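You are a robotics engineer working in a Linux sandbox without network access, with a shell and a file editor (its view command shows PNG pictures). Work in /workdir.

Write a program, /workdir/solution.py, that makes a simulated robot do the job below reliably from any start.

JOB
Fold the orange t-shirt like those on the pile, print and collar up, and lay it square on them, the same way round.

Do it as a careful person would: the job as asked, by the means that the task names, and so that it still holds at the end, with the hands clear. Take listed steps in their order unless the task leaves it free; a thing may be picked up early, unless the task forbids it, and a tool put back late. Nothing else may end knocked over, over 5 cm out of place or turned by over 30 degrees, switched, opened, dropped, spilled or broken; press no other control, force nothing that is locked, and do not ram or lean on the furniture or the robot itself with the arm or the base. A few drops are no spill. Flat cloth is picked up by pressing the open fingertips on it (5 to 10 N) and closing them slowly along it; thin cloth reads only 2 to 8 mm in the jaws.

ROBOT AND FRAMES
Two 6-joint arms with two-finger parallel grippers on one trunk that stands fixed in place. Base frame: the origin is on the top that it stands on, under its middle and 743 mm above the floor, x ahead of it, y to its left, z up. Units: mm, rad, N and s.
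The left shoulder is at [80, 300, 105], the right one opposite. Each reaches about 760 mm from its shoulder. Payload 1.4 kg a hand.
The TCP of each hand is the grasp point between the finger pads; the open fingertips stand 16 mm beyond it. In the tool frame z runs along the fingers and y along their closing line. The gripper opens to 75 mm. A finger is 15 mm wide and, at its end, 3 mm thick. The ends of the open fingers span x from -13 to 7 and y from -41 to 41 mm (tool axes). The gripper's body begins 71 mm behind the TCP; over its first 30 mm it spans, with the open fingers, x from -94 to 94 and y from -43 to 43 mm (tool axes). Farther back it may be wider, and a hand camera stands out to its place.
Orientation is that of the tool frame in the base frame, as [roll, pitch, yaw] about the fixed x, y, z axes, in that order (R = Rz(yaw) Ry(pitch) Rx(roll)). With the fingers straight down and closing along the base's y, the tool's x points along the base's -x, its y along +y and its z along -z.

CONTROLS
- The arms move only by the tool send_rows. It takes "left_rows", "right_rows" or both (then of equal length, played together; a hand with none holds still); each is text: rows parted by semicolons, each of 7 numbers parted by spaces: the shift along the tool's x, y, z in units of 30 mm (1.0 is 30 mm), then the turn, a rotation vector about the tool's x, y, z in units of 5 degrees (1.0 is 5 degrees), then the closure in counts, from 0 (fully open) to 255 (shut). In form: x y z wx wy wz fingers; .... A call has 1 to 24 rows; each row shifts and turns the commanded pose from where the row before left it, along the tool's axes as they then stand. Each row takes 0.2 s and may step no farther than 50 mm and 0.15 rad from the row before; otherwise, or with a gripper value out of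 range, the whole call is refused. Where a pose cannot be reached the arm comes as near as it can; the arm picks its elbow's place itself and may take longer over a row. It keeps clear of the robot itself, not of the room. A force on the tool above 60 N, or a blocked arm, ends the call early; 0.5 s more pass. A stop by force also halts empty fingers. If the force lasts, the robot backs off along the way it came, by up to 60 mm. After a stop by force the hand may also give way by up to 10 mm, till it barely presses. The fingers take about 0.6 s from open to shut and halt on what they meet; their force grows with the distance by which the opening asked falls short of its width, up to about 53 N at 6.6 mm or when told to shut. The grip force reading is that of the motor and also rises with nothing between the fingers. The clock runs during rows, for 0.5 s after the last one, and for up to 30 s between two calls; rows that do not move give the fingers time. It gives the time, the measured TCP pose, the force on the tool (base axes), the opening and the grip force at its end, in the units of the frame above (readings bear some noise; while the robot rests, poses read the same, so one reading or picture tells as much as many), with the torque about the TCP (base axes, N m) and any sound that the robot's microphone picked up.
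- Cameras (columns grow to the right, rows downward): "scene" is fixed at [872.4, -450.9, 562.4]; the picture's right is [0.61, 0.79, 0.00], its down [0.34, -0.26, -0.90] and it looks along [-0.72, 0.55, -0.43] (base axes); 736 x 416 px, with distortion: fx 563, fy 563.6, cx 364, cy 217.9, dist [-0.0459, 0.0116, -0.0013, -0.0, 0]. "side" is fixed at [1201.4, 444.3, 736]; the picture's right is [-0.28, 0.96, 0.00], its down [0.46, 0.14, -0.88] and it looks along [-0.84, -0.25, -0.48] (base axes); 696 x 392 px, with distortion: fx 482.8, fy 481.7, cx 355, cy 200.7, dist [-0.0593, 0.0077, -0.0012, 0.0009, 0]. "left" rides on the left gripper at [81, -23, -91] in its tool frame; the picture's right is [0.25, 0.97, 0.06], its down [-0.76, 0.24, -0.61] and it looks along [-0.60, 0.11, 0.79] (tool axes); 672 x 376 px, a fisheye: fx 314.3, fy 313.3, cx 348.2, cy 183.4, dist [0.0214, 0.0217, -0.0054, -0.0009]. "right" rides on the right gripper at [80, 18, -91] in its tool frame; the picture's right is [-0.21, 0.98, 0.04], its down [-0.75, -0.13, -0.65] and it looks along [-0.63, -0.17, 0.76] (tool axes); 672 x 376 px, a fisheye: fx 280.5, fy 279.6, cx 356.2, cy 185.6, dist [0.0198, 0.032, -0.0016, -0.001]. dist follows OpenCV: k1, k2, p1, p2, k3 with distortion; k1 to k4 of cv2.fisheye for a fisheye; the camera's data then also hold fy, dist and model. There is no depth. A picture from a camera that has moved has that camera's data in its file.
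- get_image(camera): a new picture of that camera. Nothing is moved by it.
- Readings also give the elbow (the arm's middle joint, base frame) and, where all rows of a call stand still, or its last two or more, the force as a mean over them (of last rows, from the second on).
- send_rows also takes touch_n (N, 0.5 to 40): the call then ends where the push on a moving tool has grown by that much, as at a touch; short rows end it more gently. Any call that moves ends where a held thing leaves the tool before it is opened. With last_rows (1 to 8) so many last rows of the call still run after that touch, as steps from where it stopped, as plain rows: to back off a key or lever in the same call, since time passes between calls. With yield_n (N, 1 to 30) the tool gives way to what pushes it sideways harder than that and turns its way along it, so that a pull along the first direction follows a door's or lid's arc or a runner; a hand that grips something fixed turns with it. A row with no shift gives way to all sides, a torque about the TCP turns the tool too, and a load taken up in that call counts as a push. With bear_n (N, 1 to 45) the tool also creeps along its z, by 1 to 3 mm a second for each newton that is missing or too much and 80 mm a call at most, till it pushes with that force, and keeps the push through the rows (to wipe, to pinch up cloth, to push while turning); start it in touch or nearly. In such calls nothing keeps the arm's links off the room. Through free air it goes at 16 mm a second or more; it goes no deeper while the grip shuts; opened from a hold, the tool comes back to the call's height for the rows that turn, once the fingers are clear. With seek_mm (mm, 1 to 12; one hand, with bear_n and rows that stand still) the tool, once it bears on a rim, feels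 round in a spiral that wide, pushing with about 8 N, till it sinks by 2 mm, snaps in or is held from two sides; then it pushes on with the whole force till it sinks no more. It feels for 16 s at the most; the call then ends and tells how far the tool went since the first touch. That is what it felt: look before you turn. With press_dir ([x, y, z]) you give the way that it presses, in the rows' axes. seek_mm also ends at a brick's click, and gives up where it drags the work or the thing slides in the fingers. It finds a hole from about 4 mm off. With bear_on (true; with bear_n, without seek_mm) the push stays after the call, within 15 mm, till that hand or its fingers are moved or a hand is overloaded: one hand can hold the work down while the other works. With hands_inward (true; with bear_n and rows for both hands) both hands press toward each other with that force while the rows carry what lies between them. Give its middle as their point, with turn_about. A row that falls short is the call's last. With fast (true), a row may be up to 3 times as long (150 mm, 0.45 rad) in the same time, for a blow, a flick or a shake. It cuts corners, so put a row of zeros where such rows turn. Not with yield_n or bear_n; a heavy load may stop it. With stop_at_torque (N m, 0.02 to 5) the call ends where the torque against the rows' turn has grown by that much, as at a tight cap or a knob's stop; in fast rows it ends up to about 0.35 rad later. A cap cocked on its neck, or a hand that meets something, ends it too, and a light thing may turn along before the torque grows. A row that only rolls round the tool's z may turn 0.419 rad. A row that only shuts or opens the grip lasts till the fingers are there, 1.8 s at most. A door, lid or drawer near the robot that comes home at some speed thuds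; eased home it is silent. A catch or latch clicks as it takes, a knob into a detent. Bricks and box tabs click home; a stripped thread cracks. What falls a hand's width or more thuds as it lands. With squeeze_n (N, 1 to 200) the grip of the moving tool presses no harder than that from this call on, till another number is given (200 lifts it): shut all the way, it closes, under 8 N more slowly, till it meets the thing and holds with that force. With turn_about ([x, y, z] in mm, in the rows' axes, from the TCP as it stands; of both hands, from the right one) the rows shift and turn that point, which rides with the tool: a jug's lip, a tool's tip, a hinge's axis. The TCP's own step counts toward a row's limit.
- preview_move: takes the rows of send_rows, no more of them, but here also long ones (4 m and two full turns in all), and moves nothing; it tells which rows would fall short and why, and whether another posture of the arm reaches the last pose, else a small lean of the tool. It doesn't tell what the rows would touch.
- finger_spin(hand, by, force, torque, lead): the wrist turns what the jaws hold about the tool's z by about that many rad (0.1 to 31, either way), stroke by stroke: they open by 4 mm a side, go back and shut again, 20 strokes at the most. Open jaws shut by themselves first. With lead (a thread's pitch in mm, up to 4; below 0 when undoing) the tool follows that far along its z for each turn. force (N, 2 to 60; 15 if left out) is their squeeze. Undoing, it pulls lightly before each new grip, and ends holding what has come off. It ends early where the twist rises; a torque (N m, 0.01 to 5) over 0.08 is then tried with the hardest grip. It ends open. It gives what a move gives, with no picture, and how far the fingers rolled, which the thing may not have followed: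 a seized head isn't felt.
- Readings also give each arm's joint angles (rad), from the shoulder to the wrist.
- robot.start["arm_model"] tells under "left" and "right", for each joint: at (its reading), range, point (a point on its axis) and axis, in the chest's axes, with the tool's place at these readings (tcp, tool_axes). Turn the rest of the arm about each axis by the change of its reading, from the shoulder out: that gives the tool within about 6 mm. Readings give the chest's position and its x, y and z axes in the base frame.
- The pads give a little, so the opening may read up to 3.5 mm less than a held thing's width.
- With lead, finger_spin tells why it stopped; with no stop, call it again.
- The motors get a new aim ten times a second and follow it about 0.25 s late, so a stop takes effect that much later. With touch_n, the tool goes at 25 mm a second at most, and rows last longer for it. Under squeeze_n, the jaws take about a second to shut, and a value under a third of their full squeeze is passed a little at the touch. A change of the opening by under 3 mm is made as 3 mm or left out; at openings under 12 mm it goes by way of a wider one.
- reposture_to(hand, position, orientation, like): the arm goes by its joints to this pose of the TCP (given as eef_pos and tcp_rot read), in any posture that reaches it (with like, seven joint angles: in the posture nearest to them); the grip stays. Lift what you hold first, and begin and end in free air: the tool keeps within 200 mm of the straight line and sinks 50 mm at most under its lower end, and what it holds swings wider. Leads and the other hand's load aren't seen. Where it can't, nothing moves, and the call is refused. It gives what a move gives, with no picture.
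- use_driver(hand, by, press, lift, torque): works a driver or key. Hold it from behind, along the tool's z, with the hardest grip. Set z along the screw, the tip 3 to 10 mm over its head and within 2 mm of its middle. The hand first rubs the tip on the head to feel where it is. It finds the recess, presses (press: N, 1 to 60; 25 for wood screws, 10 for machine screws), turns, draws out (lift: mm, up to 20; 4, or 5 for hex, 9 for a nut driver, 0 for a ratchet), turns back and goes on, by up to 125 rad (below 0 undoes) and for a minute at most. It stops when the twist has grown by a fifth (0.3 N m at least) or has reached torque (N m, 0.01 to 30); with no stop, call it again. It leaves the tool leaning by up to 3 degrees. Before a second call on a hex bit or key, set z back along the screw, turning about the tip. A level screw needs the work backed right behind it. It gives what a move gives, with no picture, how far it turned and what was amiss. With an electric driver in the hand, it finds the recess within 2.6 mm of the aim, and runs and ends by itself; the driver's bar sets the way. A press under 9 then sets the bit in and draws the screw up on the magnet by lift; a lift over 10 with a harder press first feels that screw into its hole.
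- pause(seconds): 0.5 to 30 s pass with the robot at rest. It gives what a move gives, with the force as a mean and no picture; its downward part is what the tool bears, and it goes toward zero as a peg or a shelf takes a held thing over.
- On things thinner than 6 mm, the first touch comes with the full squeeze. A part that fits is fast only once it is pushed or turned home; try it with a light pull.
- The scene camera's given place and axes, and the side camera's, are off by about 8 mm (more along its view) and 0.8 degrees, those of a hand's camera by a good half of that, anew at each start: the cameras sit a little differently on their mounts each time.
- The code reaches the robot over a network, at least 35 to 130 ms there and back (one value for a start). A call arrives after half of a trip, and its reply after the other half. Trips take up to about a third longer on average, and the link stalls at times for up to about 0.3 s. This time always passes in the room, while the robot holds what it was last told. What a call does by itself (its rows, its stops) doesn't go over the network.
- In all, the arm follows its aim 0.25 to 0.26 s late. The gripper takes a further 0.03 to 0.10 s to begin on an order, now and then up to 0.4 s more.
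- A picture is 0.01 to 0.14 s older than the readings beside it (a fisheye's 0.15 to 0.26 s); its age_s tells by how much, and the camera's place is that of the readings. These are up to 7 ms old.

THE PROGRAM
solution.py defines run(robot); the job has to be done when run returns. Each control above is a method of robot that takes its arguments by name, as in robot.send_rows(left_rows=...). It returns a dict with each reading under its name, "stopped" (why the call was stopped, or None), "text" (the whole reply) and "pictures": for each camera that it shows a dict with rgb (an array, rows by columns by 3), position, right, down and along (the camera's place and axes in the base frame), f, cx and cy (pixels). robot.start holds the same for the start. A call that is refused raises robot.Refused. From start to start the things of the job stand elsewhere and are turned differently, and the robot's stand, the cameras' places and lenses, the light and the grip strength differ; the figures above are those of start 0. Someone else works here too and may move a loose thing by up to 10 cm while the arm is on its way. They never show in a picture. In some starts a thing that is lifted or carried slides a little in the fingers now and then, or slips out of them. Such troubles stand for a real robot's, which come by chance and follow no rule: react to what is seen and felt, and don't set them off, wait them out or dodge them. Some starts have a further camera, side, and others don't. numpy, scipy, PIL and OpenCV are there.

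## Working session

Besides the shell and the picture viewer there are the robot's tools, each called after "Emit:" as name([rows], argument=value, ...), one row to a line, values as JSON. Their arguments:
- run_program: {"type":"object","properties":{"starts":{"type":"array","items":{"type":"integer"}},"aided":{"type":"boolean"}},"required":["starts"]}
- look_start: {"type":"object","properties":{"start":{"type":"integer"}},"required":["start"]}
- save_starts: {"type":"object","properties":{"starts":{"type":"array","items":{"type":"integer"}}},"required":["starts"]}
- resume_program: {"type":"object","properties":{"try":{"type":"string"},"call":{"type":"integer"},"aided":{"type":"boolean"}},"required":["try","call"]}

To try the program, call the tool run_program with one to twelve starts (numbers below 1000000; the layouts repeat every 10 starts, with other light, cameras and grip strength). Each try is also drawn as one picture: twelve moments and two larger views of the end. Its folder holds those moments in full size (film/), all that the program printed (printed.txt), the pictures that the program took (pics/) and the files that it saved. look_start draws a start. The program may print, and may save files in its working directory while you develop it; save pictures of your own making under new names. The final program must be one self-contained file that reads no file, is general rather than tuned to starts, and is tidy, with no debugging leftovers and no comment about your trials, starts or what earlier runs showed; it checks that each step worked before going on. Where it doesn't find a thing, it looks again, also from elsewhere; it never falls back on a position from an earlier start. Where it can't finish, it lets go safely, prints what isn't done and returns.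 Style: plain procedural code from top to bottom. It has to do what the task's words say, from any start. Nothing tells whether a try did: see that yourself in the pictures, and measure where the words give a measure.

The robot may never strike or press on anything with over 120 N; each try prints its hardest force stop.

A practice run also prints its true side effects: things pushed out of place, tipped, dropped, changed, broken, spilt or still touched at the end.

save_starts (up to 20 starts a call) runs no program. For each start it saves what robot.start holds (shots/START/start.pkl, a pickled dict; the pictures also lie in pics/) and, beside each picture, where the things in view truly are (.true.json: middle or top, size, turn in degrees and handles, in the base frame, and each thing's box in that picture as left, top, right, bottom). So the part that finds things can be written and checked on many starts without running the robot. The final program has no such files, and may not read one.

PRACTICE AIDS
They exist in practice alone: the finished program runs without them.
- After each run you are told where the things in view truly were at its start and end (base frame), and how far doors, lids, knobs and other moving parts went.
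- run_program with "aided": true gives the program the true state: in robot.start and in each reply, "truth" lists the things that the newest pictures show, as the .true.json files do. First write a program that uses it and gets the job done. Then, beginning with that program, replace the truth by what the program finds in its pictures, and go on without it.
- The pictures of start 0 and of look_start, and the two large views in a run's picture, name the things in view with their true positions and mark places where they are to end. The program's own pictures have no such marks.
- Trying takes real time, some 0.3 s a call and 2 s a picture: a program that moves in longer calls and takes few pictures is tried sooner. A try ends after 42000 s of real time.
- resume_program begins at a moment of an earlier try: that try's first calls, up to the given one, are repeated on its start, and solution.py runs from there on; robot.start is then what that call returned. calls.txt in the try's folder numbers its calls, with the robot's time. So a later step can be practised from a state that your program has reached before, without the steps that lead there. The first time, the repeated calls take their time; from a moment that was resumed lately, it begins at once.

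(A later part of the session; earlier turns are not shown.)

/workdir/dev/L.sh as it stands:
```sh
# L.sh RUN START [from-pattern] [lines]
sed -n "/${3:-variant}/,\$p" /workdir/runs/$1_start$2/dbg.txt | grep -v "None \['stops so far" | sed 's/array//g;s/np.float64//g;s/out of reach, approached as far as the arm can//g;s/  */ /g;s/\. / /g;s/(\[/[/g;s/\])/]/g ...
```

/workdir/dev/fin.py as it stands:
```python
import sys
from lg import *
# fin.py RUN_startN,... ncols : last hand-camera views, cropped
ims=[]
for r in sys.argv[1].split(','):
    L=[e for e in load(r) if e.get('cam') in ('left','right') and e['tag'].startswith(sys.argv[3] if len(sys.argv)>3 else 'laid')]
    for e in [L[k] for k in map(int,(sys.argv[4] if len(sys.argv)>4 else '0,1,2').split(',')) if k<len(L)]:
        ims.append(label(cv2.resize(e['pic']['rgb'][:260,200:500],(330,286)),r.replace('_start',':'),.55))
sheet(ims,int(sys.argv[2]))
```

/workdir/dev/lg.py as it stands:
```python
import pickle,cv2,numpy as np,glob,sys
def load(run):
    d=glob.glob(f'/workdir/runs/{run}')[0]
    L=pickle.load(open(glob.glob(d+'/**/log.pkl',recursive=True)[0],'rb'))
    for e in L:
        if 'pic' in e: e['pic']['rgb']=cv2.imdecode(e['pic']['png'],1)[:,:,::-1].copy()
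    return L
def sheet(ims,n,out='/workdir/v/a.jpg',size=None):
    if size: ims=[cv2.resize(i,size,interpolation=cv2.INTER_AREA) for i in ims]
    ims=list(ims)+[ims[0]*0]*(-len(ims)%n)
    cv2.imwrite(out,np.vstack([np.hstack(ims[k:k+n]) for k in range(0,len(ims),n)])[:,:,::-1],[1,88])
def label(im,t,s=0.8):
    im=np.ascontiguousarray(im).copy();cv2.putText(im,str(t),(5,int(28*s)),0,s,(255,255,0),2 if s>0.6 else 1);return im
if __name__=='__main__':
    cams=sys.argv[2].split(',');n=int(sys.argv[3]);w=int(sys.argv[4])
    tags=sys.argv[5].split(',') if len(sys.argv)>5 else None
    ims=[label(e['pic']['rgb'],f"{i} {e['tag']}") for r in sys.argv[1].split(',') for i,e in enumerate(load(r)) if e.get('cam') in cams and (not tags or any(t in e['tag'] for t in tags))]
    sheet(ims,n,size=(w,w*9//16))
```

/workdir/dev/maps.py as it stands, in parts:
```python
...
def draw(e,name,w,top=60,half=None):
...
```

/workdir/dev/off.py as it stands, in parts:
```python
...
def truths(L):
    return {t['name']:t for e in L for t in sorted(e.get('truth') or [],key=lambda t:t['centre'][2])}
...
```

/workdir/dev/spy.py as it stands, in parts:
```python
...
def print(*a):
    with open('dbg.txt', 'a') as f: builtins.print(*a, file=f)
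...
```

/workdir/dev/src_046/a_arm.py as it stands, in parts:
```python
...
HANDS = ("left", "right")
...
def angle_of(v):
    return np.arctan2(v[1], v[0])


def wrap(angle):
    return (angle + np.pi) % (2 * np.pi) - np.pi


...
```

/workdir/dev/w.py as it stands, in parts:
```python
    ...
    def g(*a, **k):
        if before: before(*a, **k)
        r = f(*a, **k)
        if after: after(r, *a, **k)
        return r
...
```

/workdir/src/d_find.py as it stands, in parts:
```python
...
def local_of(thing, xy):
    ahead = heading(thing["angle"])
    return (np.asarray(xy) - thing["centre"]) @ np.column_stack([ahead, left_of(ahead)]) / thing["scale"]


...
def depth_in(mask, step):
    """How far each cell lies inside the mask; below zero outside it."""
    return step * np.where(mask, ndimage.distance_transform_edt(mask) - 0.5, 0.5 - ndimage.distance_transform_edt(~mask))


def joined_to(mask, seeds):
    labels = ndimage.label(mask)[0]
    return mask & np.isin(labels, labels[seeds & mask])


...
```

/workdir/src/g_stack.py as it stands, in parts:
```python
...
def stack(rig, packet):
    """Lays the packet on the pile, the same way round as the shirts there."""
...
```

View /workdir/v/a.jpg

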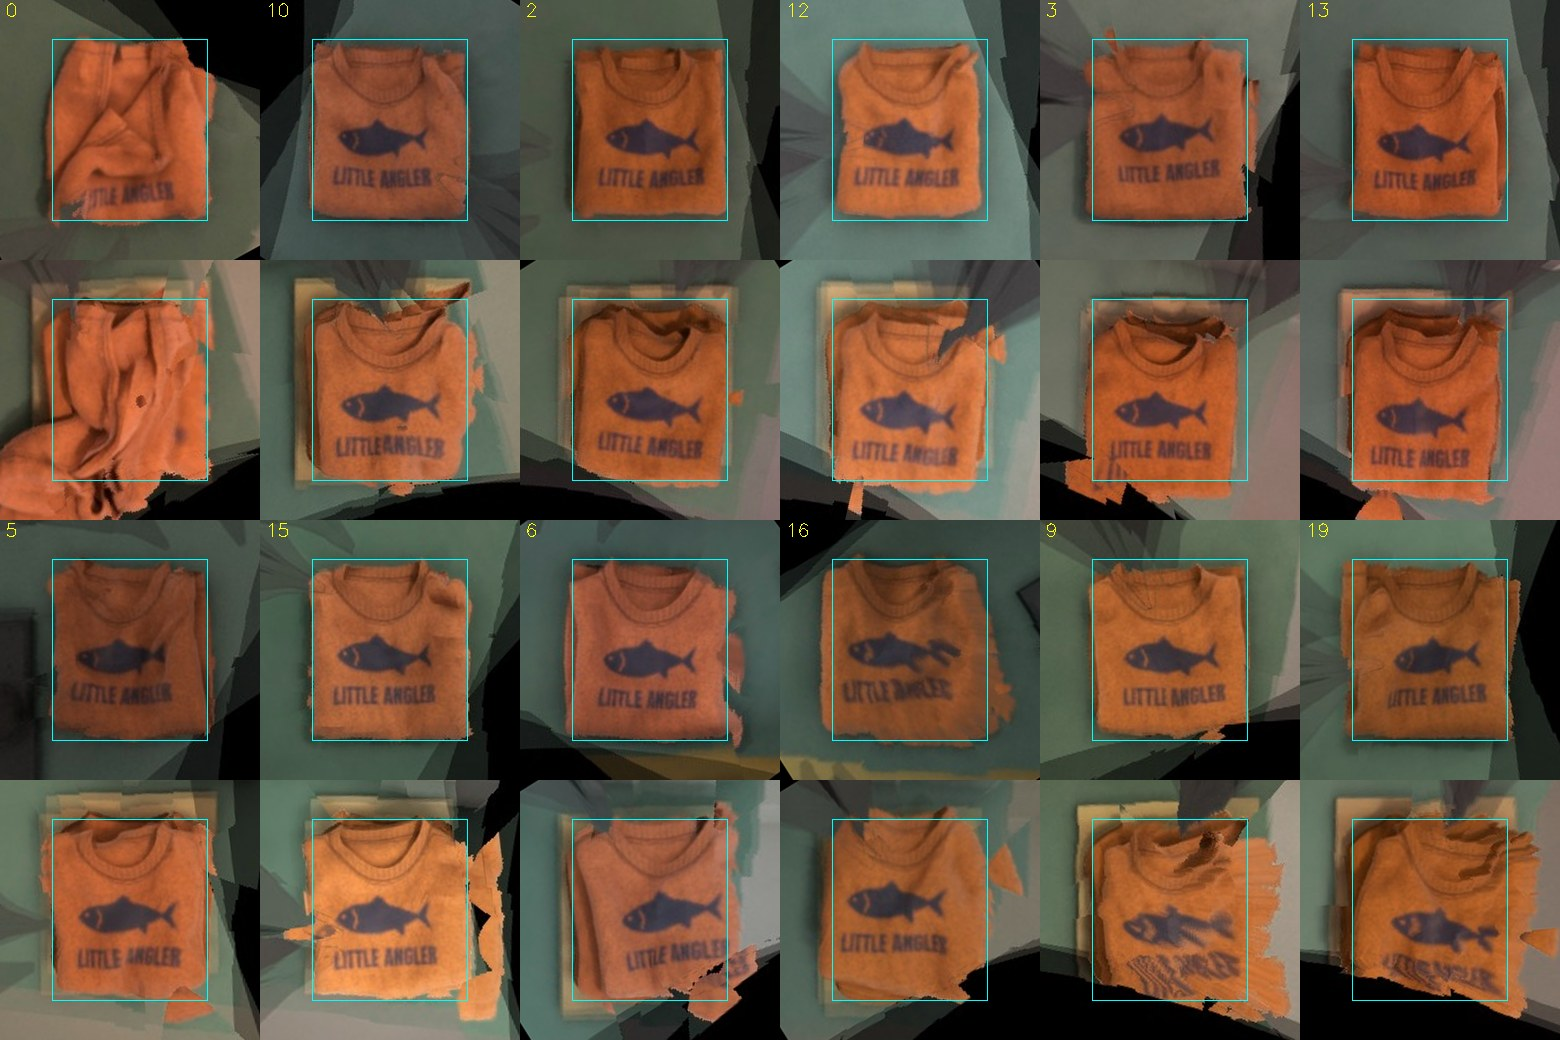

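```bash
cd /workdir/dev && W=150 bash L.sh 047 0 variant 90 | grep -v "changes \[(0.0), (0.0)\|^choose.*None" ; ls ../runs/047_start9 ../runs/047_start9/film; grep -n -B3 "changes \[np.float64([0-9]\{4\}\|, np.float64([0-9]\{4\}" ../runs/047_*/dbg.txt | cut -c1-120
```

```text
variant {}
== pile seen call 67 clock 73.2 real 99
 (663,204) 103 scale 1.0 size [194.43 177.54] top 51.95 peak 55.31 beyond 11.58 print 3010.5
== flat seen call 81 clock 86.8 real 126
 (302,95) 116 scale 1.0 covered 0.91
 edges [[-151, -151, -151, -225, -161], [151, 153, 151, 143, 97]]
CHECKPOINT flat 82
best place 1.6 (282,55) -143 sc
best place 1.2 (282,75) 106 sca
best place 1.2 (282,75) 106 sca
choose 0.0 limit 4.0 [(0.0)], {'left': ([252., 193.], [1., 0., 0.], [ 0., 0., -1.]), 'right': ([352., -2.], [0.38, 0.92, 0 ], [ 0., 0., -1.])})
slide 12
== slid seen call 105 clock 122.4 real 258
 (280,74) 105 scale 1.0 covered 0.91
 edges [[-151, -151, -149, -227, -157], [151, 151, 149, 141, 95]]
best place 0.9 (280,74) 105 sca
choose 0.9 limit 2.2 [(0.9)], {'left': ([454., 204.], [0.96, 0.27, 0 ], [ 0.05, -0.19, -0.98]), 'right': ([451., -58.], [-0.96, -0.27, 0 ], [ 0., 0., 
== pinch True call 112 clock 134.7 real 320
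 left [458.6 207.7 -0.8] off [16.7 -0.8 19.1] q [-0.23 0.57 1.5 0.96 0.22 1.1 ] F [0.8, -0.5, 8.2] w 2.2
 right [449.7 -54.4 0.3] off [12.2 7.1 23.9] q [ 0.67 0.83 1.06 1.15 -0.02 -1.24] F [0.9, 2.4, 8.1] w 3.5
== lead True call 113 clock 138.1 real 370
 left [248.3 143.4 16.9] off [ 0.4 -3.1 -0.1] q [-1.23 -0.16 2.59 0.38 -0.68 0.31] F [0.0, 0.5, 1.4] w 2.2
 right [364.3 -82.2 18.2] off [ 0.2 -0.1 1.2] q [ 1.01 0.1 2.62 -0.52 0.58 -1.15] F [0.7, 0.4, 0.4] w 2.2
== fold seen call 129 clock 154.2 real 411
 (292,71) 104 scale 1.0 covered 0.89
 edges [[-83, -83, -81, -79, -81], [151, 153, 151, 143, 97]]
best place 1.4 (272,91) -135 sc
choose 0.1 limit 4.0 [(0.1)], {'left': ([310., 180.], [0.92, 0.38, 0 ], [-0.08, 0.18, -0.98]), 'right': ([221., -50.], [0.38, 0.92, 0 ], [ 0.36, -0.15
slide 12
== slid seen call 153 clock 192.4 real 626
 (272,94) -134 scale 1.0 covered 0.87
 edges [[-79, -81, -79, -77, -77], [153, 151, 151, 141, 97]]
best place 0.0 (272,94) -134 sc
choose 0.0 limit 1.3 [(0.0)], {'right': ([304., -45.], [-0.72, 0.7 , 0 ], [ 0.14, 0.14, -0.98]), 'left': ([487., 128.], [ 0.72, -0.7 , 0 ], [ 0., 0., 
changes [(200.0), (0.0)]
== pinch True call 160 clock 204.8 real 691
 right [306.6 -50.9 4.5] off [14.5 7.1 16.7] q [ 0.82 0.32 1.85 0.69 0.02 -0.03] F [1.8, -0.1, 8.5] w 2.7
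 left [489.6 122.5 -1.7] off [16.8 -8.7 25 ] q [-0.46 0.75 1.23 1.14 0.06 1.92] F [1.4, -2.4, 7.6] w 3.0
== lead True call 161 clock 208.3 real 740
 right [269.1 -10.1 26.9] off [ 0.6 0.1 -0.1] q [1.35 0.79 1.38 1.31 0.93 0.61] F [0.3, -1.5, 0.1] w 2.4
 left [419.5 190.3 18.3] off [-0.5 -3 1.3] q [-0.12 0.01 2.75 -0.53 0.6 1.99] F [-0.4, -0.4, 1.1] w 2.7
== fold seen call 177 clock 224.1 real 786
 (284,85) -133 scale 1.0 covered 0.99
 edges [[-87, -89, -87, -87, -87], [79, 85, 91, 91, 81]]
CHECKPOINT strip 178
best place 3.7 (344,65) -153 sc
choose 0.0 limit 4.0 [(0.0)], {'right': ([209., 7.], [0.38, 0.92, 0 ], [ 0., 0., -1.]), 'left': ([361., 165.], [1., 0., 0.], [ 0., 0., -1.])})
slide 12
== slid seen call 201 clock 260.4 real 911
 (346,66) -158 scale 1.0 covered 0.99
 edges [[-87, -89, -85, -85, -85], [79, 87, 91, 91, 79]]
best place 3.4 (326,66) -148 sc
choose 4.2 limit 4.7 [(4.2)], {'left': ([175., 61.], [0.93, 0.36, 0 ], [ 0.14, -0.36, -0.92]), 'right': ([219., -42.], [0.93, 0.36, 0 ], [-0.2 , 0.53,
== pinch True call 208 clock 279.2 real 979
 left [169.9 58.7 5 ] off [ 3.5 -22.9 14.9] q [-1.08 -0.16 2.41 0.49 0.13 0.13] F [-1.5, -1.2, 7.5] w 1.6
 right [209.2 -45.3 4.3] off [-2.2 16.4 24 ] q [ 0.59 0.06 2.46 0.43 -0.6 1.77] F [-1.2, -0.6, 9.9] w 4.1
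== lead False call 209 clock 282.5 real 1019
 left [470.7 175.5 37.4] off [-0.7 0.9 3.4] q [-0.15 0.81 1 1.37 0.55 1.04] F [-2.3, 0.1, 0.1] w 0.0
 right [507.6 67 35.9] off [-0.1 -1.8 1.9] q [ 0.47 1.19 0.49 1.21 -0.6 1.72] F [-2.0, -1.4, -0.5] w 3.8
== lead False call 210 clock 283.3 real 1031
 left [470.2 175.7 36.1] off [-1.3 1 2.1] q [-0.14 0.81 1 1.38 0.56 1.04] F [-3.1, 0.5, -0.3] w 0.0
 right [506.1 67.5 33.2] off [-1.6 -1.3 -0.8] q [ 0.47 1.19 0.5 1.2 -0.6 1.72] F [-0.4, 0.5, 0.4] w 3.8
== fold seen call 221 clock 295.2 real 1068
 (433,100) 24 scale 1.0 size [206.15 176.31] top 39.36 peak 69.12 beyond 3.07 print 1046.25
CHECKPOINT packet 224
== pile seen call 239 clock 312.2 real 1089
 (664,203) 103 scale 1.0 size [195.97 180.84] top 52.61 peak 57.42 beyond 3.52 print 3024.0
== flat seen call 248 clock 321.9 real 1102
 (433,100) 24 scale 1.0 size [208.4 177.27] top 37.11 peak 67.62 beyond 3.34 print 1032.75
best place 0.8 (253,0) 34 scale
best place 2.6 (313,-39) 104 sc
hold {'hand': 'left', 'flip': 0, 'skew': (0.6), 'steep': 0.3, 'flat': 0.3, 'hang': (142.37542886681507), 'at': [38.17, -8.47]}
best place 0.8 (253,0) 34 scale
choose 0.0 limit 4.0 [(0.0)], {'left': ([434., 100.], [1., 0., 0.], [ 0., 0., -1.])})
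slide 12
== slid seen call 268 clock 350.4 real 1272
 (256,4) 40 scale 1.0 size [209.09 180.6 ] top 32.12 peak 49.56 beyond 3.5 print 861.75
best place 0.1 (256,4) 40 scale
choose 0.1 limit 1.4 [(0.1)], {'left': ([315., 113.], [ 0.08, 0.31, -0.95], [-0.24, -0.91, -0.32]), 'right': ([200., -44.], [-0.66, 0.76, 0 ], [ 0.29,
CHECKPOINT scoop 272
../runs/047_start9:
calls.txt
dbg.txt
film
film.png
log.pkl
pics
printed.txt
solution.py

../runs/047_start9/film:
00_0s.png
01_36s.png
02_72s.png
03_118s.png
04_149s.png
05_203s.png
06_269s.png
07_331s.png
08_403s.png
09_448s.png
10_496s.png
11_532s.png
../runs/047_start16/dbg.txt-156-== scooped call 512 clock 639.6 real 2702
../runs/047_start16/dbg.txt-157-    right [193.2 154.5  21.2] off [-2.1  2.6 -0.2] q [ 1.13  0.47  2.5  -1.   -0.64 -1.8
../runs/047_start16/dbg.txt-158-    scooped [([241.0, 187.0, 10.0], 37.0)]
../runs/047_start16/dbg.txt:159:changes [np.float64(0.0), np.float64(1975.0)]
--
../runs/047_start3/dbg.txt-95-== scooped call 312 clock 412.7 real 1622
../runs/047_start3/dbg.txt-96-    left [379.3  -4.8  16.1] off [-1.   0.3  0.9] q [-0.34  0.75  1.76  0.31  1.2  -0.51] 
../runs/047_start3/dbg.txt-97-    scooped [([353.0, -38.0, 6.0], 34.0), ([598.0, 396.0, 12.0], 22.0)]
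../runs/047_start3/dbg.txt:98:changes [np.float64(2025.0), np.float64(2075.0)]
--
../runs/047_start9/dbg.txt-105-== scooped call 332 clock 508.0 real 2063
../runs/047_start9/dbg.txt-106-    left [445.6 126.6  16.9] off [ 0.7 -2.9  0.9] q [-0.    0.74  1.74  0.43  1.24 -0.24]
../runs/047_start9/dbg.txt-107-    scooped [([440.0, 92.0, 6.0], 35.0)]
../runs/047_start9/dbg.txt:108:changes [np.float64(1150.0), np.float64(0.0)]
```

```bash
cd /workdir/dev && cat > t29.py <<'E'
import re
from off import *
for run in sys.argv[1].split(','):
  for d in sorted(glob.glob(f'/workdir/runs/{run}_*'),key=lambda s:s[-1]):
    L=pickle.load(open(d+'/log.pkl','rb'));txt=open(d+'/dbg.txt').read();T=truths(L)
    if len(sys.argv)>2: print(T['orange club t-shirt'],T['folded club t-shirt']);sys.argv.pop()
    h=re.findall(r"hold \{(.*)\}",txt);laid=[e for e in L if 'map' in e and e['tag']=='laid']
    if not laid: continue
    h=eval('{%s}'%h[-1],{'np':np,'array':np.array})
    l=laid[-1]['lines'][1];a0=angle_of(l[1]-l[0]);a=np.radians(T['shirt board']['yaw']+90);a+=np.pi*(abs(wrap(a-a0))>2)
    P={'centre':np.array(T['folded club t-shirt']['centre'][:2]),'angle':a,'scale':1};o=T['orange club t-shirt']
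    ck=[e for e in L if e['tag']=='scoop' and 'state' in e][-1];pk=ck['more']['packet'];i=[k for k,e in enumerate(L) if e is ck][0];o0=truths(L[:i])['orange club t-shirt']
    print(d[-11:],h['hand'][0],[round(float(h.get(k,9)),2) for k in ('flip','skew','steep','flat')],'mean',local_of(P,o['centre'][:2]).round(),'pilefit',local_of(P,ck['state']['pile']['centre']).round(),round(np.degrees(wrap(a0-a))),'before',local_of(pk,o0['centre'][:2]).round(),pk['size'].round(),
      'scooped',local_of(pk,eval(re.findall(r'scooped \[\((\[.*?\])',txt)[-1])[:2]).round())
E
python t29.py 047 x; for d in ../runs/04[67]_*; do sed -n '/CHECKPOINT strip/,/CHECKPOINT packet/p' $d/dbg.txt | grep -A2 "== pinch\|== lead" | sed 's/ call.*//;s/.* w /w/' | tr '\n' ' ' | sed "s/--//g;s/==//g;s/^/${d:8} /" | cut -c1-170; echo; done
```

```text
{'name': 'orange club t-shirt', 'centre': [646.0, 130.0, 45.0], 'corners': [[663.0, -17.0, 4.0], [706.0, 303.0, 54.0], [597.0, 277.0, 58.0], [528.0, 59.0, 13.0]], 'top_z': 98.0, 'own_corners': [[629.0, 275.0, 60.0], [681.0, 293.0, 79.0], [676.0, 93.0, 46.0], [633.0, 45.0, 3.0]], 'lies_open': 0.35, 'neck': [573.0, 8.0, 1.0]} {'name': 'folded club t-shirt', 'centre': [666.0, 202.0, 37.0], 'corners': [[754.0, 122.0, 34.0], [731.0, 295.0, 46.0], [570.0, 255.0, 45.0], [629.0, 90.0, 35.0]], 'top_z': 48.0}
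/047_start0 l [0.0, 0.6, 0.3, 0.3] mean [-66.  36.] pilefit [ 0. -0.] 1 before [-15. -12.] [199. 176.] scooped [-20. -13.]
047_start10 l [0.0, 0.6, 0.3, 0.3] mean [-16.  -9.] pilefit [ 1. -2.] 0 before [-3. -5.] [190. 170.] scooped [-8. -8.]
047_start12 l [0.0, 0.1, 0.3, 0.3] mean [-19.   0.] pilefit [-4. -1.] 1 before [-4.  2.] [186. 151.] scooped [-20.   1.]
/047_start2 l [0.0, 0.0, 0.3, 0.3] mean [-13.  -1.] pilefit [-6. -2.] 0 before [-7.  1.] [187. 164.] scooped [-17.   1.]
/047_start3 l [0.0, 0.0, 0.3, 0.3] mean [-17.   7.] pilefit [-19.  -1.] 0 before [-10.  16.] [193. 179.] scooped [-21.  20.]
047_start13 l [0.0, 0.0, 0.3, 0.3] mean [-20.   3.] pilefit [-12.  -2.] 1 before [-5. 14.] [189. 168.] scooped [-19.  15.]
/047_start5 l [3.14, 0.1, 0.8, 0.3] mean [-9.  2.] pilefit [ 5. -5.] 1 before [-5. -5.] [191. 175.] scooped [-18.  -6.]
047_start15 l [3.14, 0.2, 0.8, 0.3] mean [-13.  -2.] pilefit [ 4. -7.] 2 before [-9. -8.] [195. 174.] scooped [-18.  -7.]
047_start16 r [0.0, 0.8, 0.8, 0.3] mean [-1.  4.] pilefit [-4. -8.] -1 before [-14.  11.] [196. 187.] scooped [-13.   9.]
/047_start6 r [0.0, 0.7, 0.3, 0.3] mean [ -5. -13.] pilefit [ -2. -10.] 3 before [-10.   1.] [193. 183.] scooped [-13.  -3.]
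/047_start9 l [0.0, 0.1, 0.3, 0.3] mean [-23.  -6.] pilefit [  3. -12.] 1 before [-10.   0.] [189. 171.] scooped [-24.   3.]
047_start19 l [0.0, 0.1, 0.3, 0.3] mean [-23.  -4.] pilefit [-6. -5.] 0 before [-9. -2.] [190. 187.] scooped [-18.  -0.]
046_start1  pinch True w3.4 w3.5  lead True w3.0 w3.4 

046_start11  pinch True w2.2 w4.3  lead True w2.0 w2.5 

046_start12  pinch False w0.0 w4.0   pinch True w5.7 w3.8  lead True w5.3 w3.6 

046_start14  pinch True w4.6 w4.6  lead True w4.4 w4.6 

046_start17  pinch True w5.2 w5.9  lead True w2.6 w5.5 

046_start18  pinch True w3.2 w2.4  lead True w3.0 w2.4 

046_start2  pinch True w4.9 w4.5  lead True w2.4 w2.1   pinch False w0.0 w0.0 

046_start21  pinch True w4.0 w4.5  lead True w3.5 w4.5 


046_start4  pinch True w5.0 w3.2  lead True w4.7 w1.9 

046_start7  pinch True w4.9 w3.3  lead True w4.0 w3.2 

046_start8  pinch True w5.7 w4.1  lead True w5.1 w3.8 

047_start0  pinch True w1.6 w4.1  lead False w0.0 w3.8  lead False w0.0 w3.8 

047_start10  pinch True w3.4 w3.4  lead True w3.1 w3.4 

047_start12  pinch False w0.0 w5.5   pinch True w5.1 w6.1  lead True w2.5 w4.0 

047_start13  pinch False w2.9 w0.0   pinch True w4.3 w2.2  lead True w4.0 w2.2 

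047_start15  pinch True w4.9 w4.5  lead True w2.2 w4.0 

047_start16  pinch True w1.7 w2.4  lead True w1.7 w2.4 

047_start19  pinch True w2.8 w3.4  lead True w1.8 w3.3 

047_start2  pinch False w0.0 w1.8   pinch True w6.6 w4.2  lead True w3.1 w3.8 

047_start3  pinch True w4.7 w4.5  lead True w2.2 w4.1 

047_start5  pinch False w0.0 w3.9   pinch True w4.5 w3.5  lead True w4.5 w3.4 

047_start6  pinch False w0.7 w0.0   pinch True w1.7 w2.4  lead True w1.7 w2.4 

047_start9  pinch True w4.8 w4.8  lead True w4.6 w2.5 
```

```bash
cd /workdir/dev && cat > t30.py <<'E'
from off import *
import maps
ims=[]
for s,tag in ((3,'pile'),(13,'pile'),(9,'pile'),(6,'pile'),(3,'slid'),(19,'slid')):
    L=load(f'047_start{s}');i=[k for k,e in enumerate(L) if 'map' in e and e['tag']==tag][-1];e=L[i]
    T=truths(L[:i]);t=T['folded club t-shirt' if tag=='pile' else 'orange club t-shirt'];e['lines'].append(np.array(t['corners'])[:,:2])
    P=[p for p in L[:i] if p.get('cam') in HANDS][-3:];print(s,tag,t['centre'],[np.round(p['pic']['position']).tolist() for p in P])
    ims.append(np.vstack([*maps.draw(e,str(s),260,70),cv2.resize(P[1]['pic']['rgb'][:300,170:530],(260,216))]))
sheet(ims,6)
E
python t30.py
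```

```text
3 pile [602.0, 398.0, 31.0] [[586.0, 314.0, 321.0], [524.0, 390.0, 309.0], [552.0, 423.0, 315.0]]
13 pile [602.0, 398.0, 31.0] [[567.0, 307.0, 335.0], [514.0, 383.0, 327.0], [534.0, 437.0, 336.0]]
9 pile [519.0, 613.0, 32.0] [[502.0, 457.0, 343.0], [465.0, 510.0, 336.0], [475.0, 499.0, 352.0]]
6 pile [565.0, -538.0, 35.0] [[458.0, -579.0, 336.0], [464.0, -495.0, 324.0], [537.0, -448.0, 334.0]]
3 slid [359.0, -28.0, 3.0] [[401.0, -126.0, 331.0], [312.0, -73.0, 323.0], [308.0, 17.0, 333.0]]
19 slid [327.0, -93.0, 3.0] [[370.0, -157.0, 327.0], [313.0, -90.0, 329.0], [274.0, -44.0, 338.0]]
```

View /workdir/v/a.jpg

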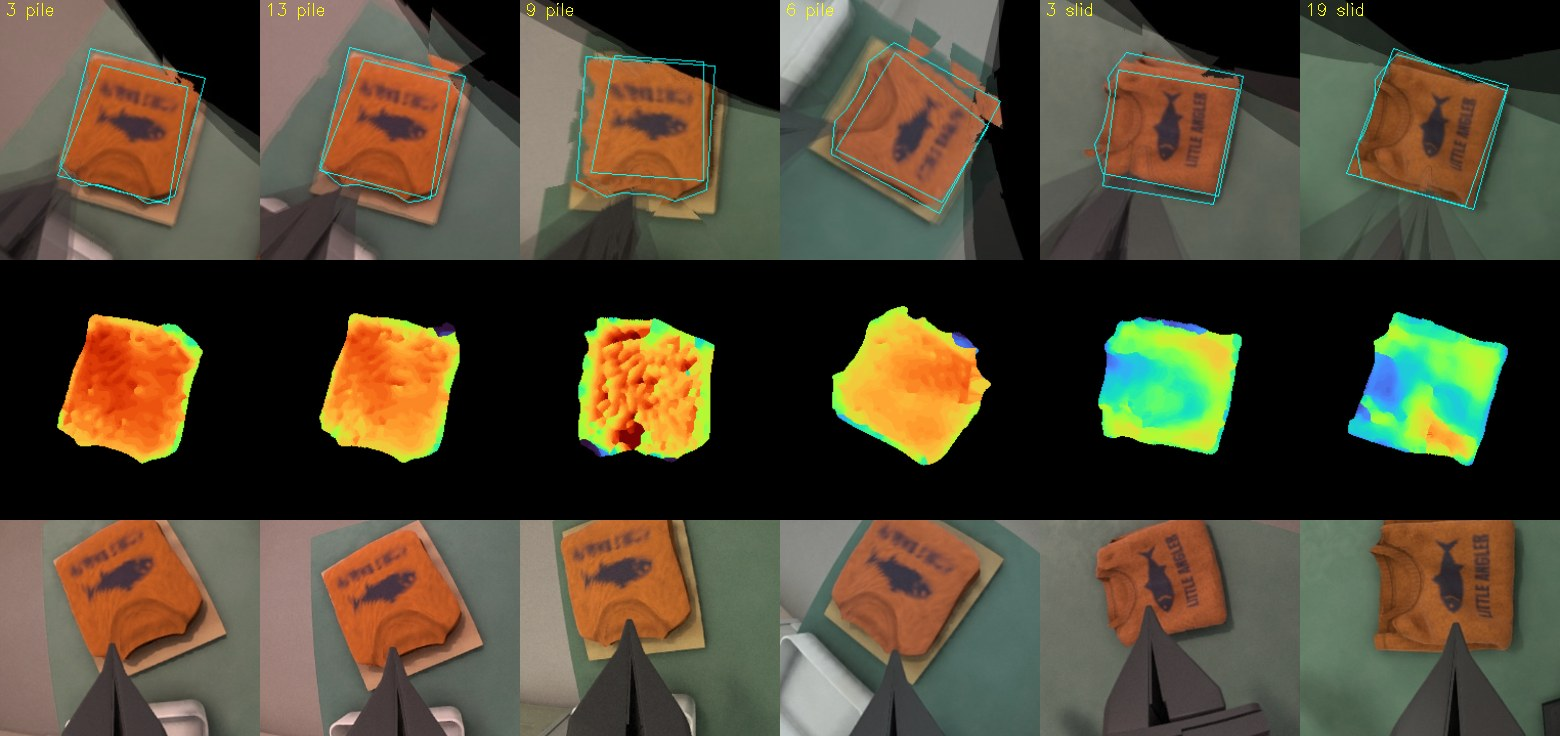

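```bash
cd /workdir/dev && cat > t31.py <<'E'
from off import *
for d in sorted(sum([glob.glob(f'/workdir/runs/{r}_*') for r in sys.argv[1].split(',')],[]),key=lambda s:s[-1]):
    L=pickle.load(open(d+'/log.pkl','rb'));out=[]
    for i,e in enumerate(L):
        if 'map' in e and e['tag']=='pile':
            T=truths(L[:i]);m=e['map'];l=e['lines'][0];a0=angle_of(l[1]-l[0]);a=np.radians(T['shirt board']['yaw']+90);a+=np.pi*(abs(wrap(a-a0))>2)
            P={'centre':np.array(T['folded club t-shirt']['centre'][:2]),'angle':a,'scale':1}
            rgb=cv2.imdecode(m['rgb'],1);n=len(rgb);uv=local_of(P,m['corner']+m['step']*np.stack(np.mgrid[:n,:n],-1));box=(np.abs(uv-[-5,0])<[65,62]).all(2)
            ink=box&(rgb[...,0]<.6*np.median(rgb[...,0][box]));dep=depth_in(ink,1.5);fish=joined_to(dep>5,dep==dep.max())
            tab=[x for x in L if 'rig' in x][0]['rig']['table']
            out.append('fish %s dz %.0f fit %s %s'%(uv[fish].mean(0).round(),np.median(m['height'][box])+tab-T['folded club t-shirt']['top_z'],local_of(P,(l[0]+l[-1]+l[3]+l[-4])/4).round(),np.ptp(local_of(P,l),axis=0).round()))
    print(d[-11:],' | '.join(out[-2:]).replace('.',''))
E
python t31.py 046,047
```

```text
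/047_start0 fish [-6 12] dz 2 fit [2 2] [198 183] | fish [-7 11] dz -1 fit [1 1] [199 186]
047_start10 fish [-6  9] dz 2 fit [ 4 -1] [197 183] | fish [-8 10] dz -0 fit [ 1 -2] [197 183]
/046_start1 fish [-7  8] dz 9 fit [ 1 -2] [193 178]
046_start11 fish [-9  6] dz 1 fit [ 6 -2] [189 185]
046_start21 fish [-4  6] dz -0 fit [ 5 -1] [198 179]
/046_start2 fish [-12   5] dz 1 fit [-6 -2] [201 176]
046_start12 fish [-9  6] dz 3 fit [-3 -1] [196 172]
047_start12 fish [-10   5] dz 4 fit [-3 -1] [195 173] | fish [-11   5] dz -2 fit [-4 -1] [202 178]
/047_start2 fish [-11   4] dz 2 fit [-6 -2] [198 173] | fish [-13   4] dz -2 fit [-6 -2] [198 172]
/047_start3 fish [-25   6] dz 7 fit [-19  -1] [198 175] | fish [-24   6] dz 7 fit [-19  -1] [199 175]
047_start13 fish [-17   5] dz 2 fit [-12  -2] [203 177] | fish [-17   6] dz 3 fit [-12  -2] [202 179]
046_start14 fish [-0 12] dz 9 fit [0 2] [210 185]
/046_start4 fish [ 1 13] dz 9 fit [-0  2] [212 183]
/047_start5 fish [-3  4] dz -4 fit [ 5 -5] [200 179] | fish [-3  4] dz -7 fit [ 5 -5] [202 183]
047_start15 fish [-3  2] dz 4 fit [ 5 -5] [194 175] | fish [-4  3] dz -2 fit [ 4 -7] [203 188]
047_start16 fish [-12   5] dz 0 fit [-1 -4] [201 184] | fish [-11   4] dz 1 fit [-2 -6] [200 184]
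/047_start6 fish [-10   4] dz 1 fit [-1 -5] [197 180] | fish [-9  3] dz 0 fit [ 0 -8] [206 195]
/046_start7 fish [-4  2] dz 11 fit [-6 -6] [211 194]
046_start17 fish [-5 -5] dz 5 fit [-11  -6] [213 179]
046_start18 fish [-5  1] dz 9 fit [ 2 -6] [199 174]
046_start28 fish [nan nan] dz nan fit [227 331] [ 54 121] | fish [-2  4] dz 2 fit [ 6 -3] [193 174]
/046_start8 fish [-5  0] dz 4 fit [ 2 -8] [198 179]
/047_start9 fish [-2  2] dz 3 fit [ 6 -7] [202 186] | fish [-3  2] dz 1 fit [  6 -11] [205 193]
047_start19 fish [-4  5] dz 1 fit [ 3 -4] [205 187] | fish [-6  5] dz -2 fit [-5 -5] [212 182]
numpy/_core/fromnumeric.py:3860: RuntimeWarning: Mean of empty slice.
  return _methods._mean(a, axis=axis, dtype=dtype,
numpy/_core/_methods.py:144: RuntimeWarning: invalid value encountered in scalar divide
  ret = ret.dtype.type(ret / rcount)
/workdir/dev/t31.py:11: RuntimeWarning: Mean of empty slice.
  out.append('fish %s dz %.0f fit %s %s'%(uv[fish].mean(0).round(),np.median(m['height'][box])+tab-T['folded club t-shirt']['top_z'],local_of(P,(l[0]+l[-1]+l[3]+l[-4])/4).round(),np.ptp(local_of(P,l),axis=0).round()))
numpy/_core/_methods.py:136: RuntimeWarning: invalid value encountered in divide
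  ret = um.true_divide(
```

```bash
cd /workdir/dev && python fin.py 047_start10,047_start13,047_start5,047_start6,047_start16,047_start19,047_start9,047_start2 4 laid 1; python -c "
import cv2;print(cv2.imread('/workdir/runs/047_start19/film.png').shape,cv2.imread('/workdir/runs/047_start19/film/11_471s.png').shape)"
```

```text
(1000, 1280, 3) (400, 640, 3)
```

View /workdir/v/a.jpg

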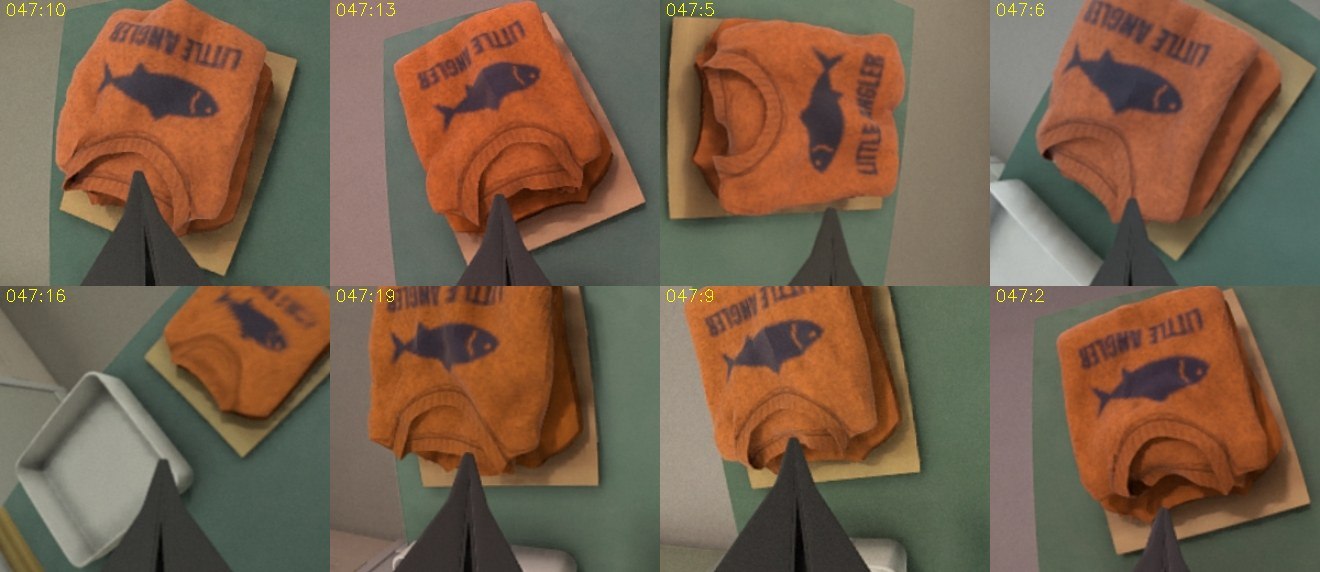

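View /workdir/runs/047_start19/film.png

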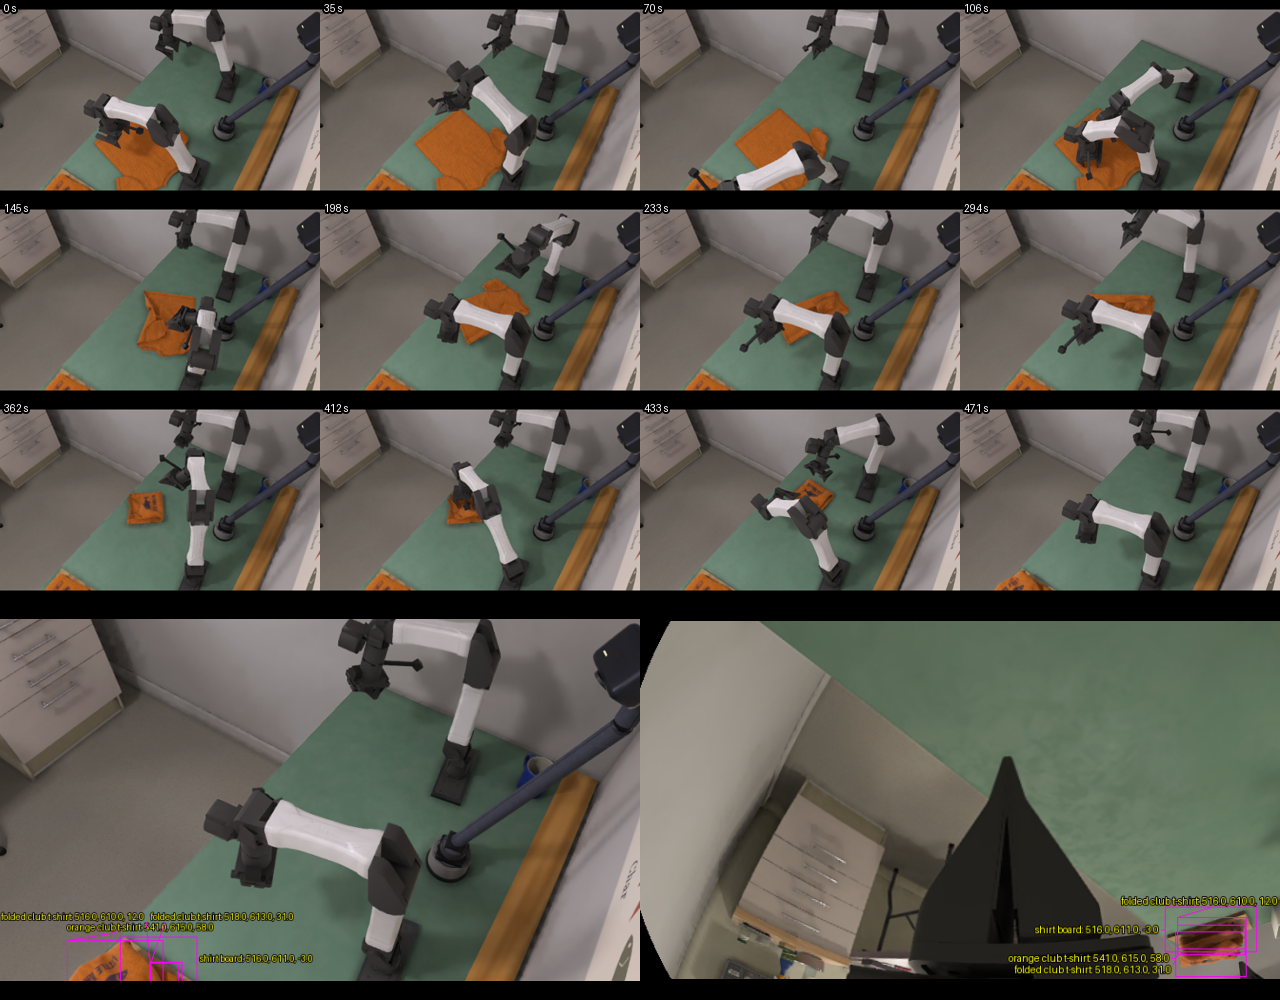

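```bash
cd /workdir/dev && cat > ev.py <<'E'
import re
from off import *
# ev.py RUN[,RUN] : true measures in the pile's frame
def quad(P,t):
    c=local_of(P,np.array(t['corners'])[:,:2]);m=c.mean(0);return c[np.argsort(np.arctan2(*(c-m).T[::-1]))]   # (-,-) (+,-) (+,+) (-,+)
for run in sys.argv[1].split(','):
  for d in sorted(glob.glob(f'/workdir/runs/{run}_*'),key=lambda s:s[-1]):
    L=pickle.load(open(d+'/log.pkl','rb'));txt=open(d+'/dbg.txt').read();T=truths(L)
    h=re.findall(r"hold \{(.*)\}",txt);laid=[e for e in L if 'map' in e and e['tag']=='laid']
    if not laid: print(d.split('start')[1],'not laid',re.findall(r'(?:Not done|Error): (.*)',txt));continue
    h=eval('{%s}'%h[-1],{'np':np,'array':np.array})
    l=laid[-1]['lines'][1];a0=angle_of(l[1]-l[0]);a=np.radians(T['shirt board']['yaw']+90);a+=np.pi*(abs(wrap(a-a0))>2);p=T['folded club t-shirt']
    P={'centre':np.array(p['centre'][:2]),'angle':a,'scale':1};o=T['orange club t-shirt'];q,r=quad(P,o),quad(P,p)
    ang=lambda q:np.degrees(angle_of(q[1]+q[2]-q[0]-q[3]));f=lambda x:' '.join('%d'%round(v) for v in np.ravel(x))
    print('%4s'%d.split('start')[1],h['hand'][0],' '.join('%.1f'%h.get(k,9) for k in ('flip','skew','steep')),'| mean',f(local_of(P,o['centre'][:2])),'| neck',f(local_of(P,o['neck'][:2])),'| corners',', '.join(map(f,q)),'| turn',f(ang(q)),'| z',f([o['centre'][2]-p['top_z'],o['top_z']-p['top_z']]),'open',o['lies_open'],*(['| pile',', '.join(map(f,r))] if len(sys.argv)>2 else []))
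E
python ev.py 047 p; python ev.py 046; cat > t32.py <<'E'
import re
from off import *
import maps
ims=[]
for s in (0,12,13,2,5,6,16,15,3,9):
    d=f'047_start{s}';L=load(d);txt=open(f'/workdir/runs/{d}/dbg.txt').read();txt=txt[txt.index('CHECKPOINT strip'):]
    m=re.search(r"(choose .*)\n(?:changes.*\n)?== pinch \w+ call (\d+).*\n(.*)\n(.*)",txt);call=int(m[2])
    plan=eval(m[1][m[1].index('{'):-1],{'array':np.array})
    i=max(k for k,e in enumerate(L) if e.get('call',1e9)<call-3 and e.get('cam') in HANDS);e=[e for e in L[i:] if 'map' in e][0]
    e['lines']=[np.array([g[0]]) for g in plan.values()];c=np.mean([g[0] for g in plan.values()],0)
    a,b=maps.draw(e,'',800,45);n=len(e['map']['height']);p=(800-(c-e['map']['corner'])/1.5*800/n).astype(int)
    cut=lambda im:np.pad(im,((130,130),(130,130),(0,0)))[p[0]:p[0]+260,p[1]:p[1]+260]
    ims.append(label(np.vstack([cut(a),cut(b)]),'%d '%s+' '.join('%s%s/%.1f'%(l.split()[0][0],l.split()[-1],np.arccos(-plan[l.split()[0]][2][2])) for l in (m[3],m[4])),.55))
sheet(ims,5)
E
python t32.py
```

```text
   0 l 0.0 0.6 0.3 | mean -66 36 | neck -168 134 | corners 89 -62, 89 50, -108 167, -213 52 | turn 65 | z -3 50 open 0.35 | pile -98 -68, 76 -84, 73 82, -101 61
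  10 l 0.0 0.6 0.3 | mean -16 -9 | neck 74 -1 | corners -101 -71, 64 -78, 87 56, -92 71 | turn -4 | z 17 46 open 0.25 | pile -98 -67, 76 -85, 73 82, -101 63
  12 l 0.0 0.1 0.3 | mean -19 0 | neck 71 -5 | corners -110 -67, 59 -76, 65 70, -91 82 | turn -4 | z 13 35 open 0.24 | pile -100 -66, 76 -87, 74 82, -100 65
   2 l 0.0 0.0 0.3 | mean -13 -1 | neck 63 -5 | corners -102 -75, 67 -76, 79 67, -89 80 | turn -2 | z 13 36 open 0.24 | pile -99 -66, 76 -87, 74 82, -101 65
   3 l 0.0 0.0 0.3 | mean -17 7 | neck 71 9 | corners -109 -72, 70 -76, 70 90, -91 96 | turn -2 | z 14 38 open 0.27 | pile -98 -66, 75 -87, 74 81, -99 66
  13 l 0.0 0.0 0.3 | mean -20 3 | neck 65 4 | corners -109 -64, 56 -76, 65 75, -98 87 | turn -4 | z 14 35 open 0.25 | pile -98 -66, 75 -87, 75 81, -99 65
   5 l 3.1 0.1 0.8 | mean -9 2 | neck 72 10 | corners -88 -78, 75 -63, 75 82, -88 79 | turn 3 | z 15 36 open 0.23 | pile -99 -67, 75 -86, 98 56, -100 63
  15 l 3.1 0.2 0.8 | mean -13 -2 | neck 82 14 | corners -93 -87, 72 -81, 70 96, -97 85 | turn 3 | z 15 43 open 0.27 | pile -99 -67, 76 -86, 98 56, -100 63
  16 r 0.0 0.8 0.8 | mean -1 4 | neck 98 14 | corners -81 -82, 85 -67, 121 58, -68 97 | turn -4 | z 15 44 open 0.28 | pile -98 -70, 79 -81, 71 82, -103 61
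   6 r 0.0 0.7 0.3 | mean -5 -13 | neck 87 -11 | corners -71 -96, 79 -80, 65 81, -89 54 | turn 8 | z 19 49 open 0.25 | pile -97 -70, 79 -83, 72 84, -103 61
   9 l 0.0 0.1 0.3 | mean -23 -6 | neck 62 4 | corners -104 -86, 66 -80, 59 72, -104 70 | turn 2 | z 14 40 open 0.25 | pile -97 -69, 76 -86, 97 58, -102 61
  19 l 0.0 0.1 0.3 | mean -23 -4 | neck 68 -23 | corners -120 -66, 48 -98, 92 33, -69 94 | turn -16 | z 16 40 open 0.26 | pile -99 -65, 74 -86, 73 81, -100 66
   1 l 3.1 0.3 9.0 | mean -10 5 | neck 80 -7 | corners -93 -63, 70 -74, 79 72, -86 77 | turn -3 | z 16 39 open 0.22
  11 l 0.0 0.0 9.0 | mean -29 1 | neck 59 2 | corners -105 -72, 49 -75, 69 54, -104 78 | turn -5 | z 14 35 open 0.24
  21 l 0.0 0.0 9.0 | mean -17 -2 | neck 74 -2 | corners -107 -74, 72 -79, 81 69, -101 74 | turn -2 | z 13 33 open 0.24
2 not laid []
  12 l 3.1 0.3 9.0 | mean -45 10 | neck -59 69 | corners -183 17, 67 -61, 62 66, -146 99 | turn -14 | z 5 41 open 0.27
  14 r 3.1 0.8 9.0 | mean 433 47 | neck 453 -15 | corners 395 -53, 534 72, 514 122, 337 82 | turn 28 | z -29 28 open 0.23
   4 r 0.0 0.8 9.0 | mean -9 1 | neck 78 22 | corners -79 -85, 88 -61, 52 95, -105 61 | turn 10 | z 14 44 open 0.25
   7 r 0.0 0.7 9.0 | mean -18 -5 | neck 75 8 | corners -94 -87, 78 -71, 76 60, -105 56 | turn 3 | z 15 35 open 0.23
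  17 r 0.0 0.7 9.0 | mean -16 -8 | neck 68 -1 | corners -88 -89, 75 -75, 59 72, -101 65 | turn 4 | z 13 35 open 0.23
  18 l 3.1 0.0 9.0 | mean -27 -5 | neck 61 3 | corners -101 -80, 58 -77, 71 53, -108 63 | turn -1 | z 13 34 open 0.23
28 not laid ['list index out of range']
   8 l 3.1 0.3 9.0 | mean -20 -5 | neck 66 1 | corners -102 -73, 59 -73, 58 70, -98 63 | turn 1 | z 13 37 open 0.22
```

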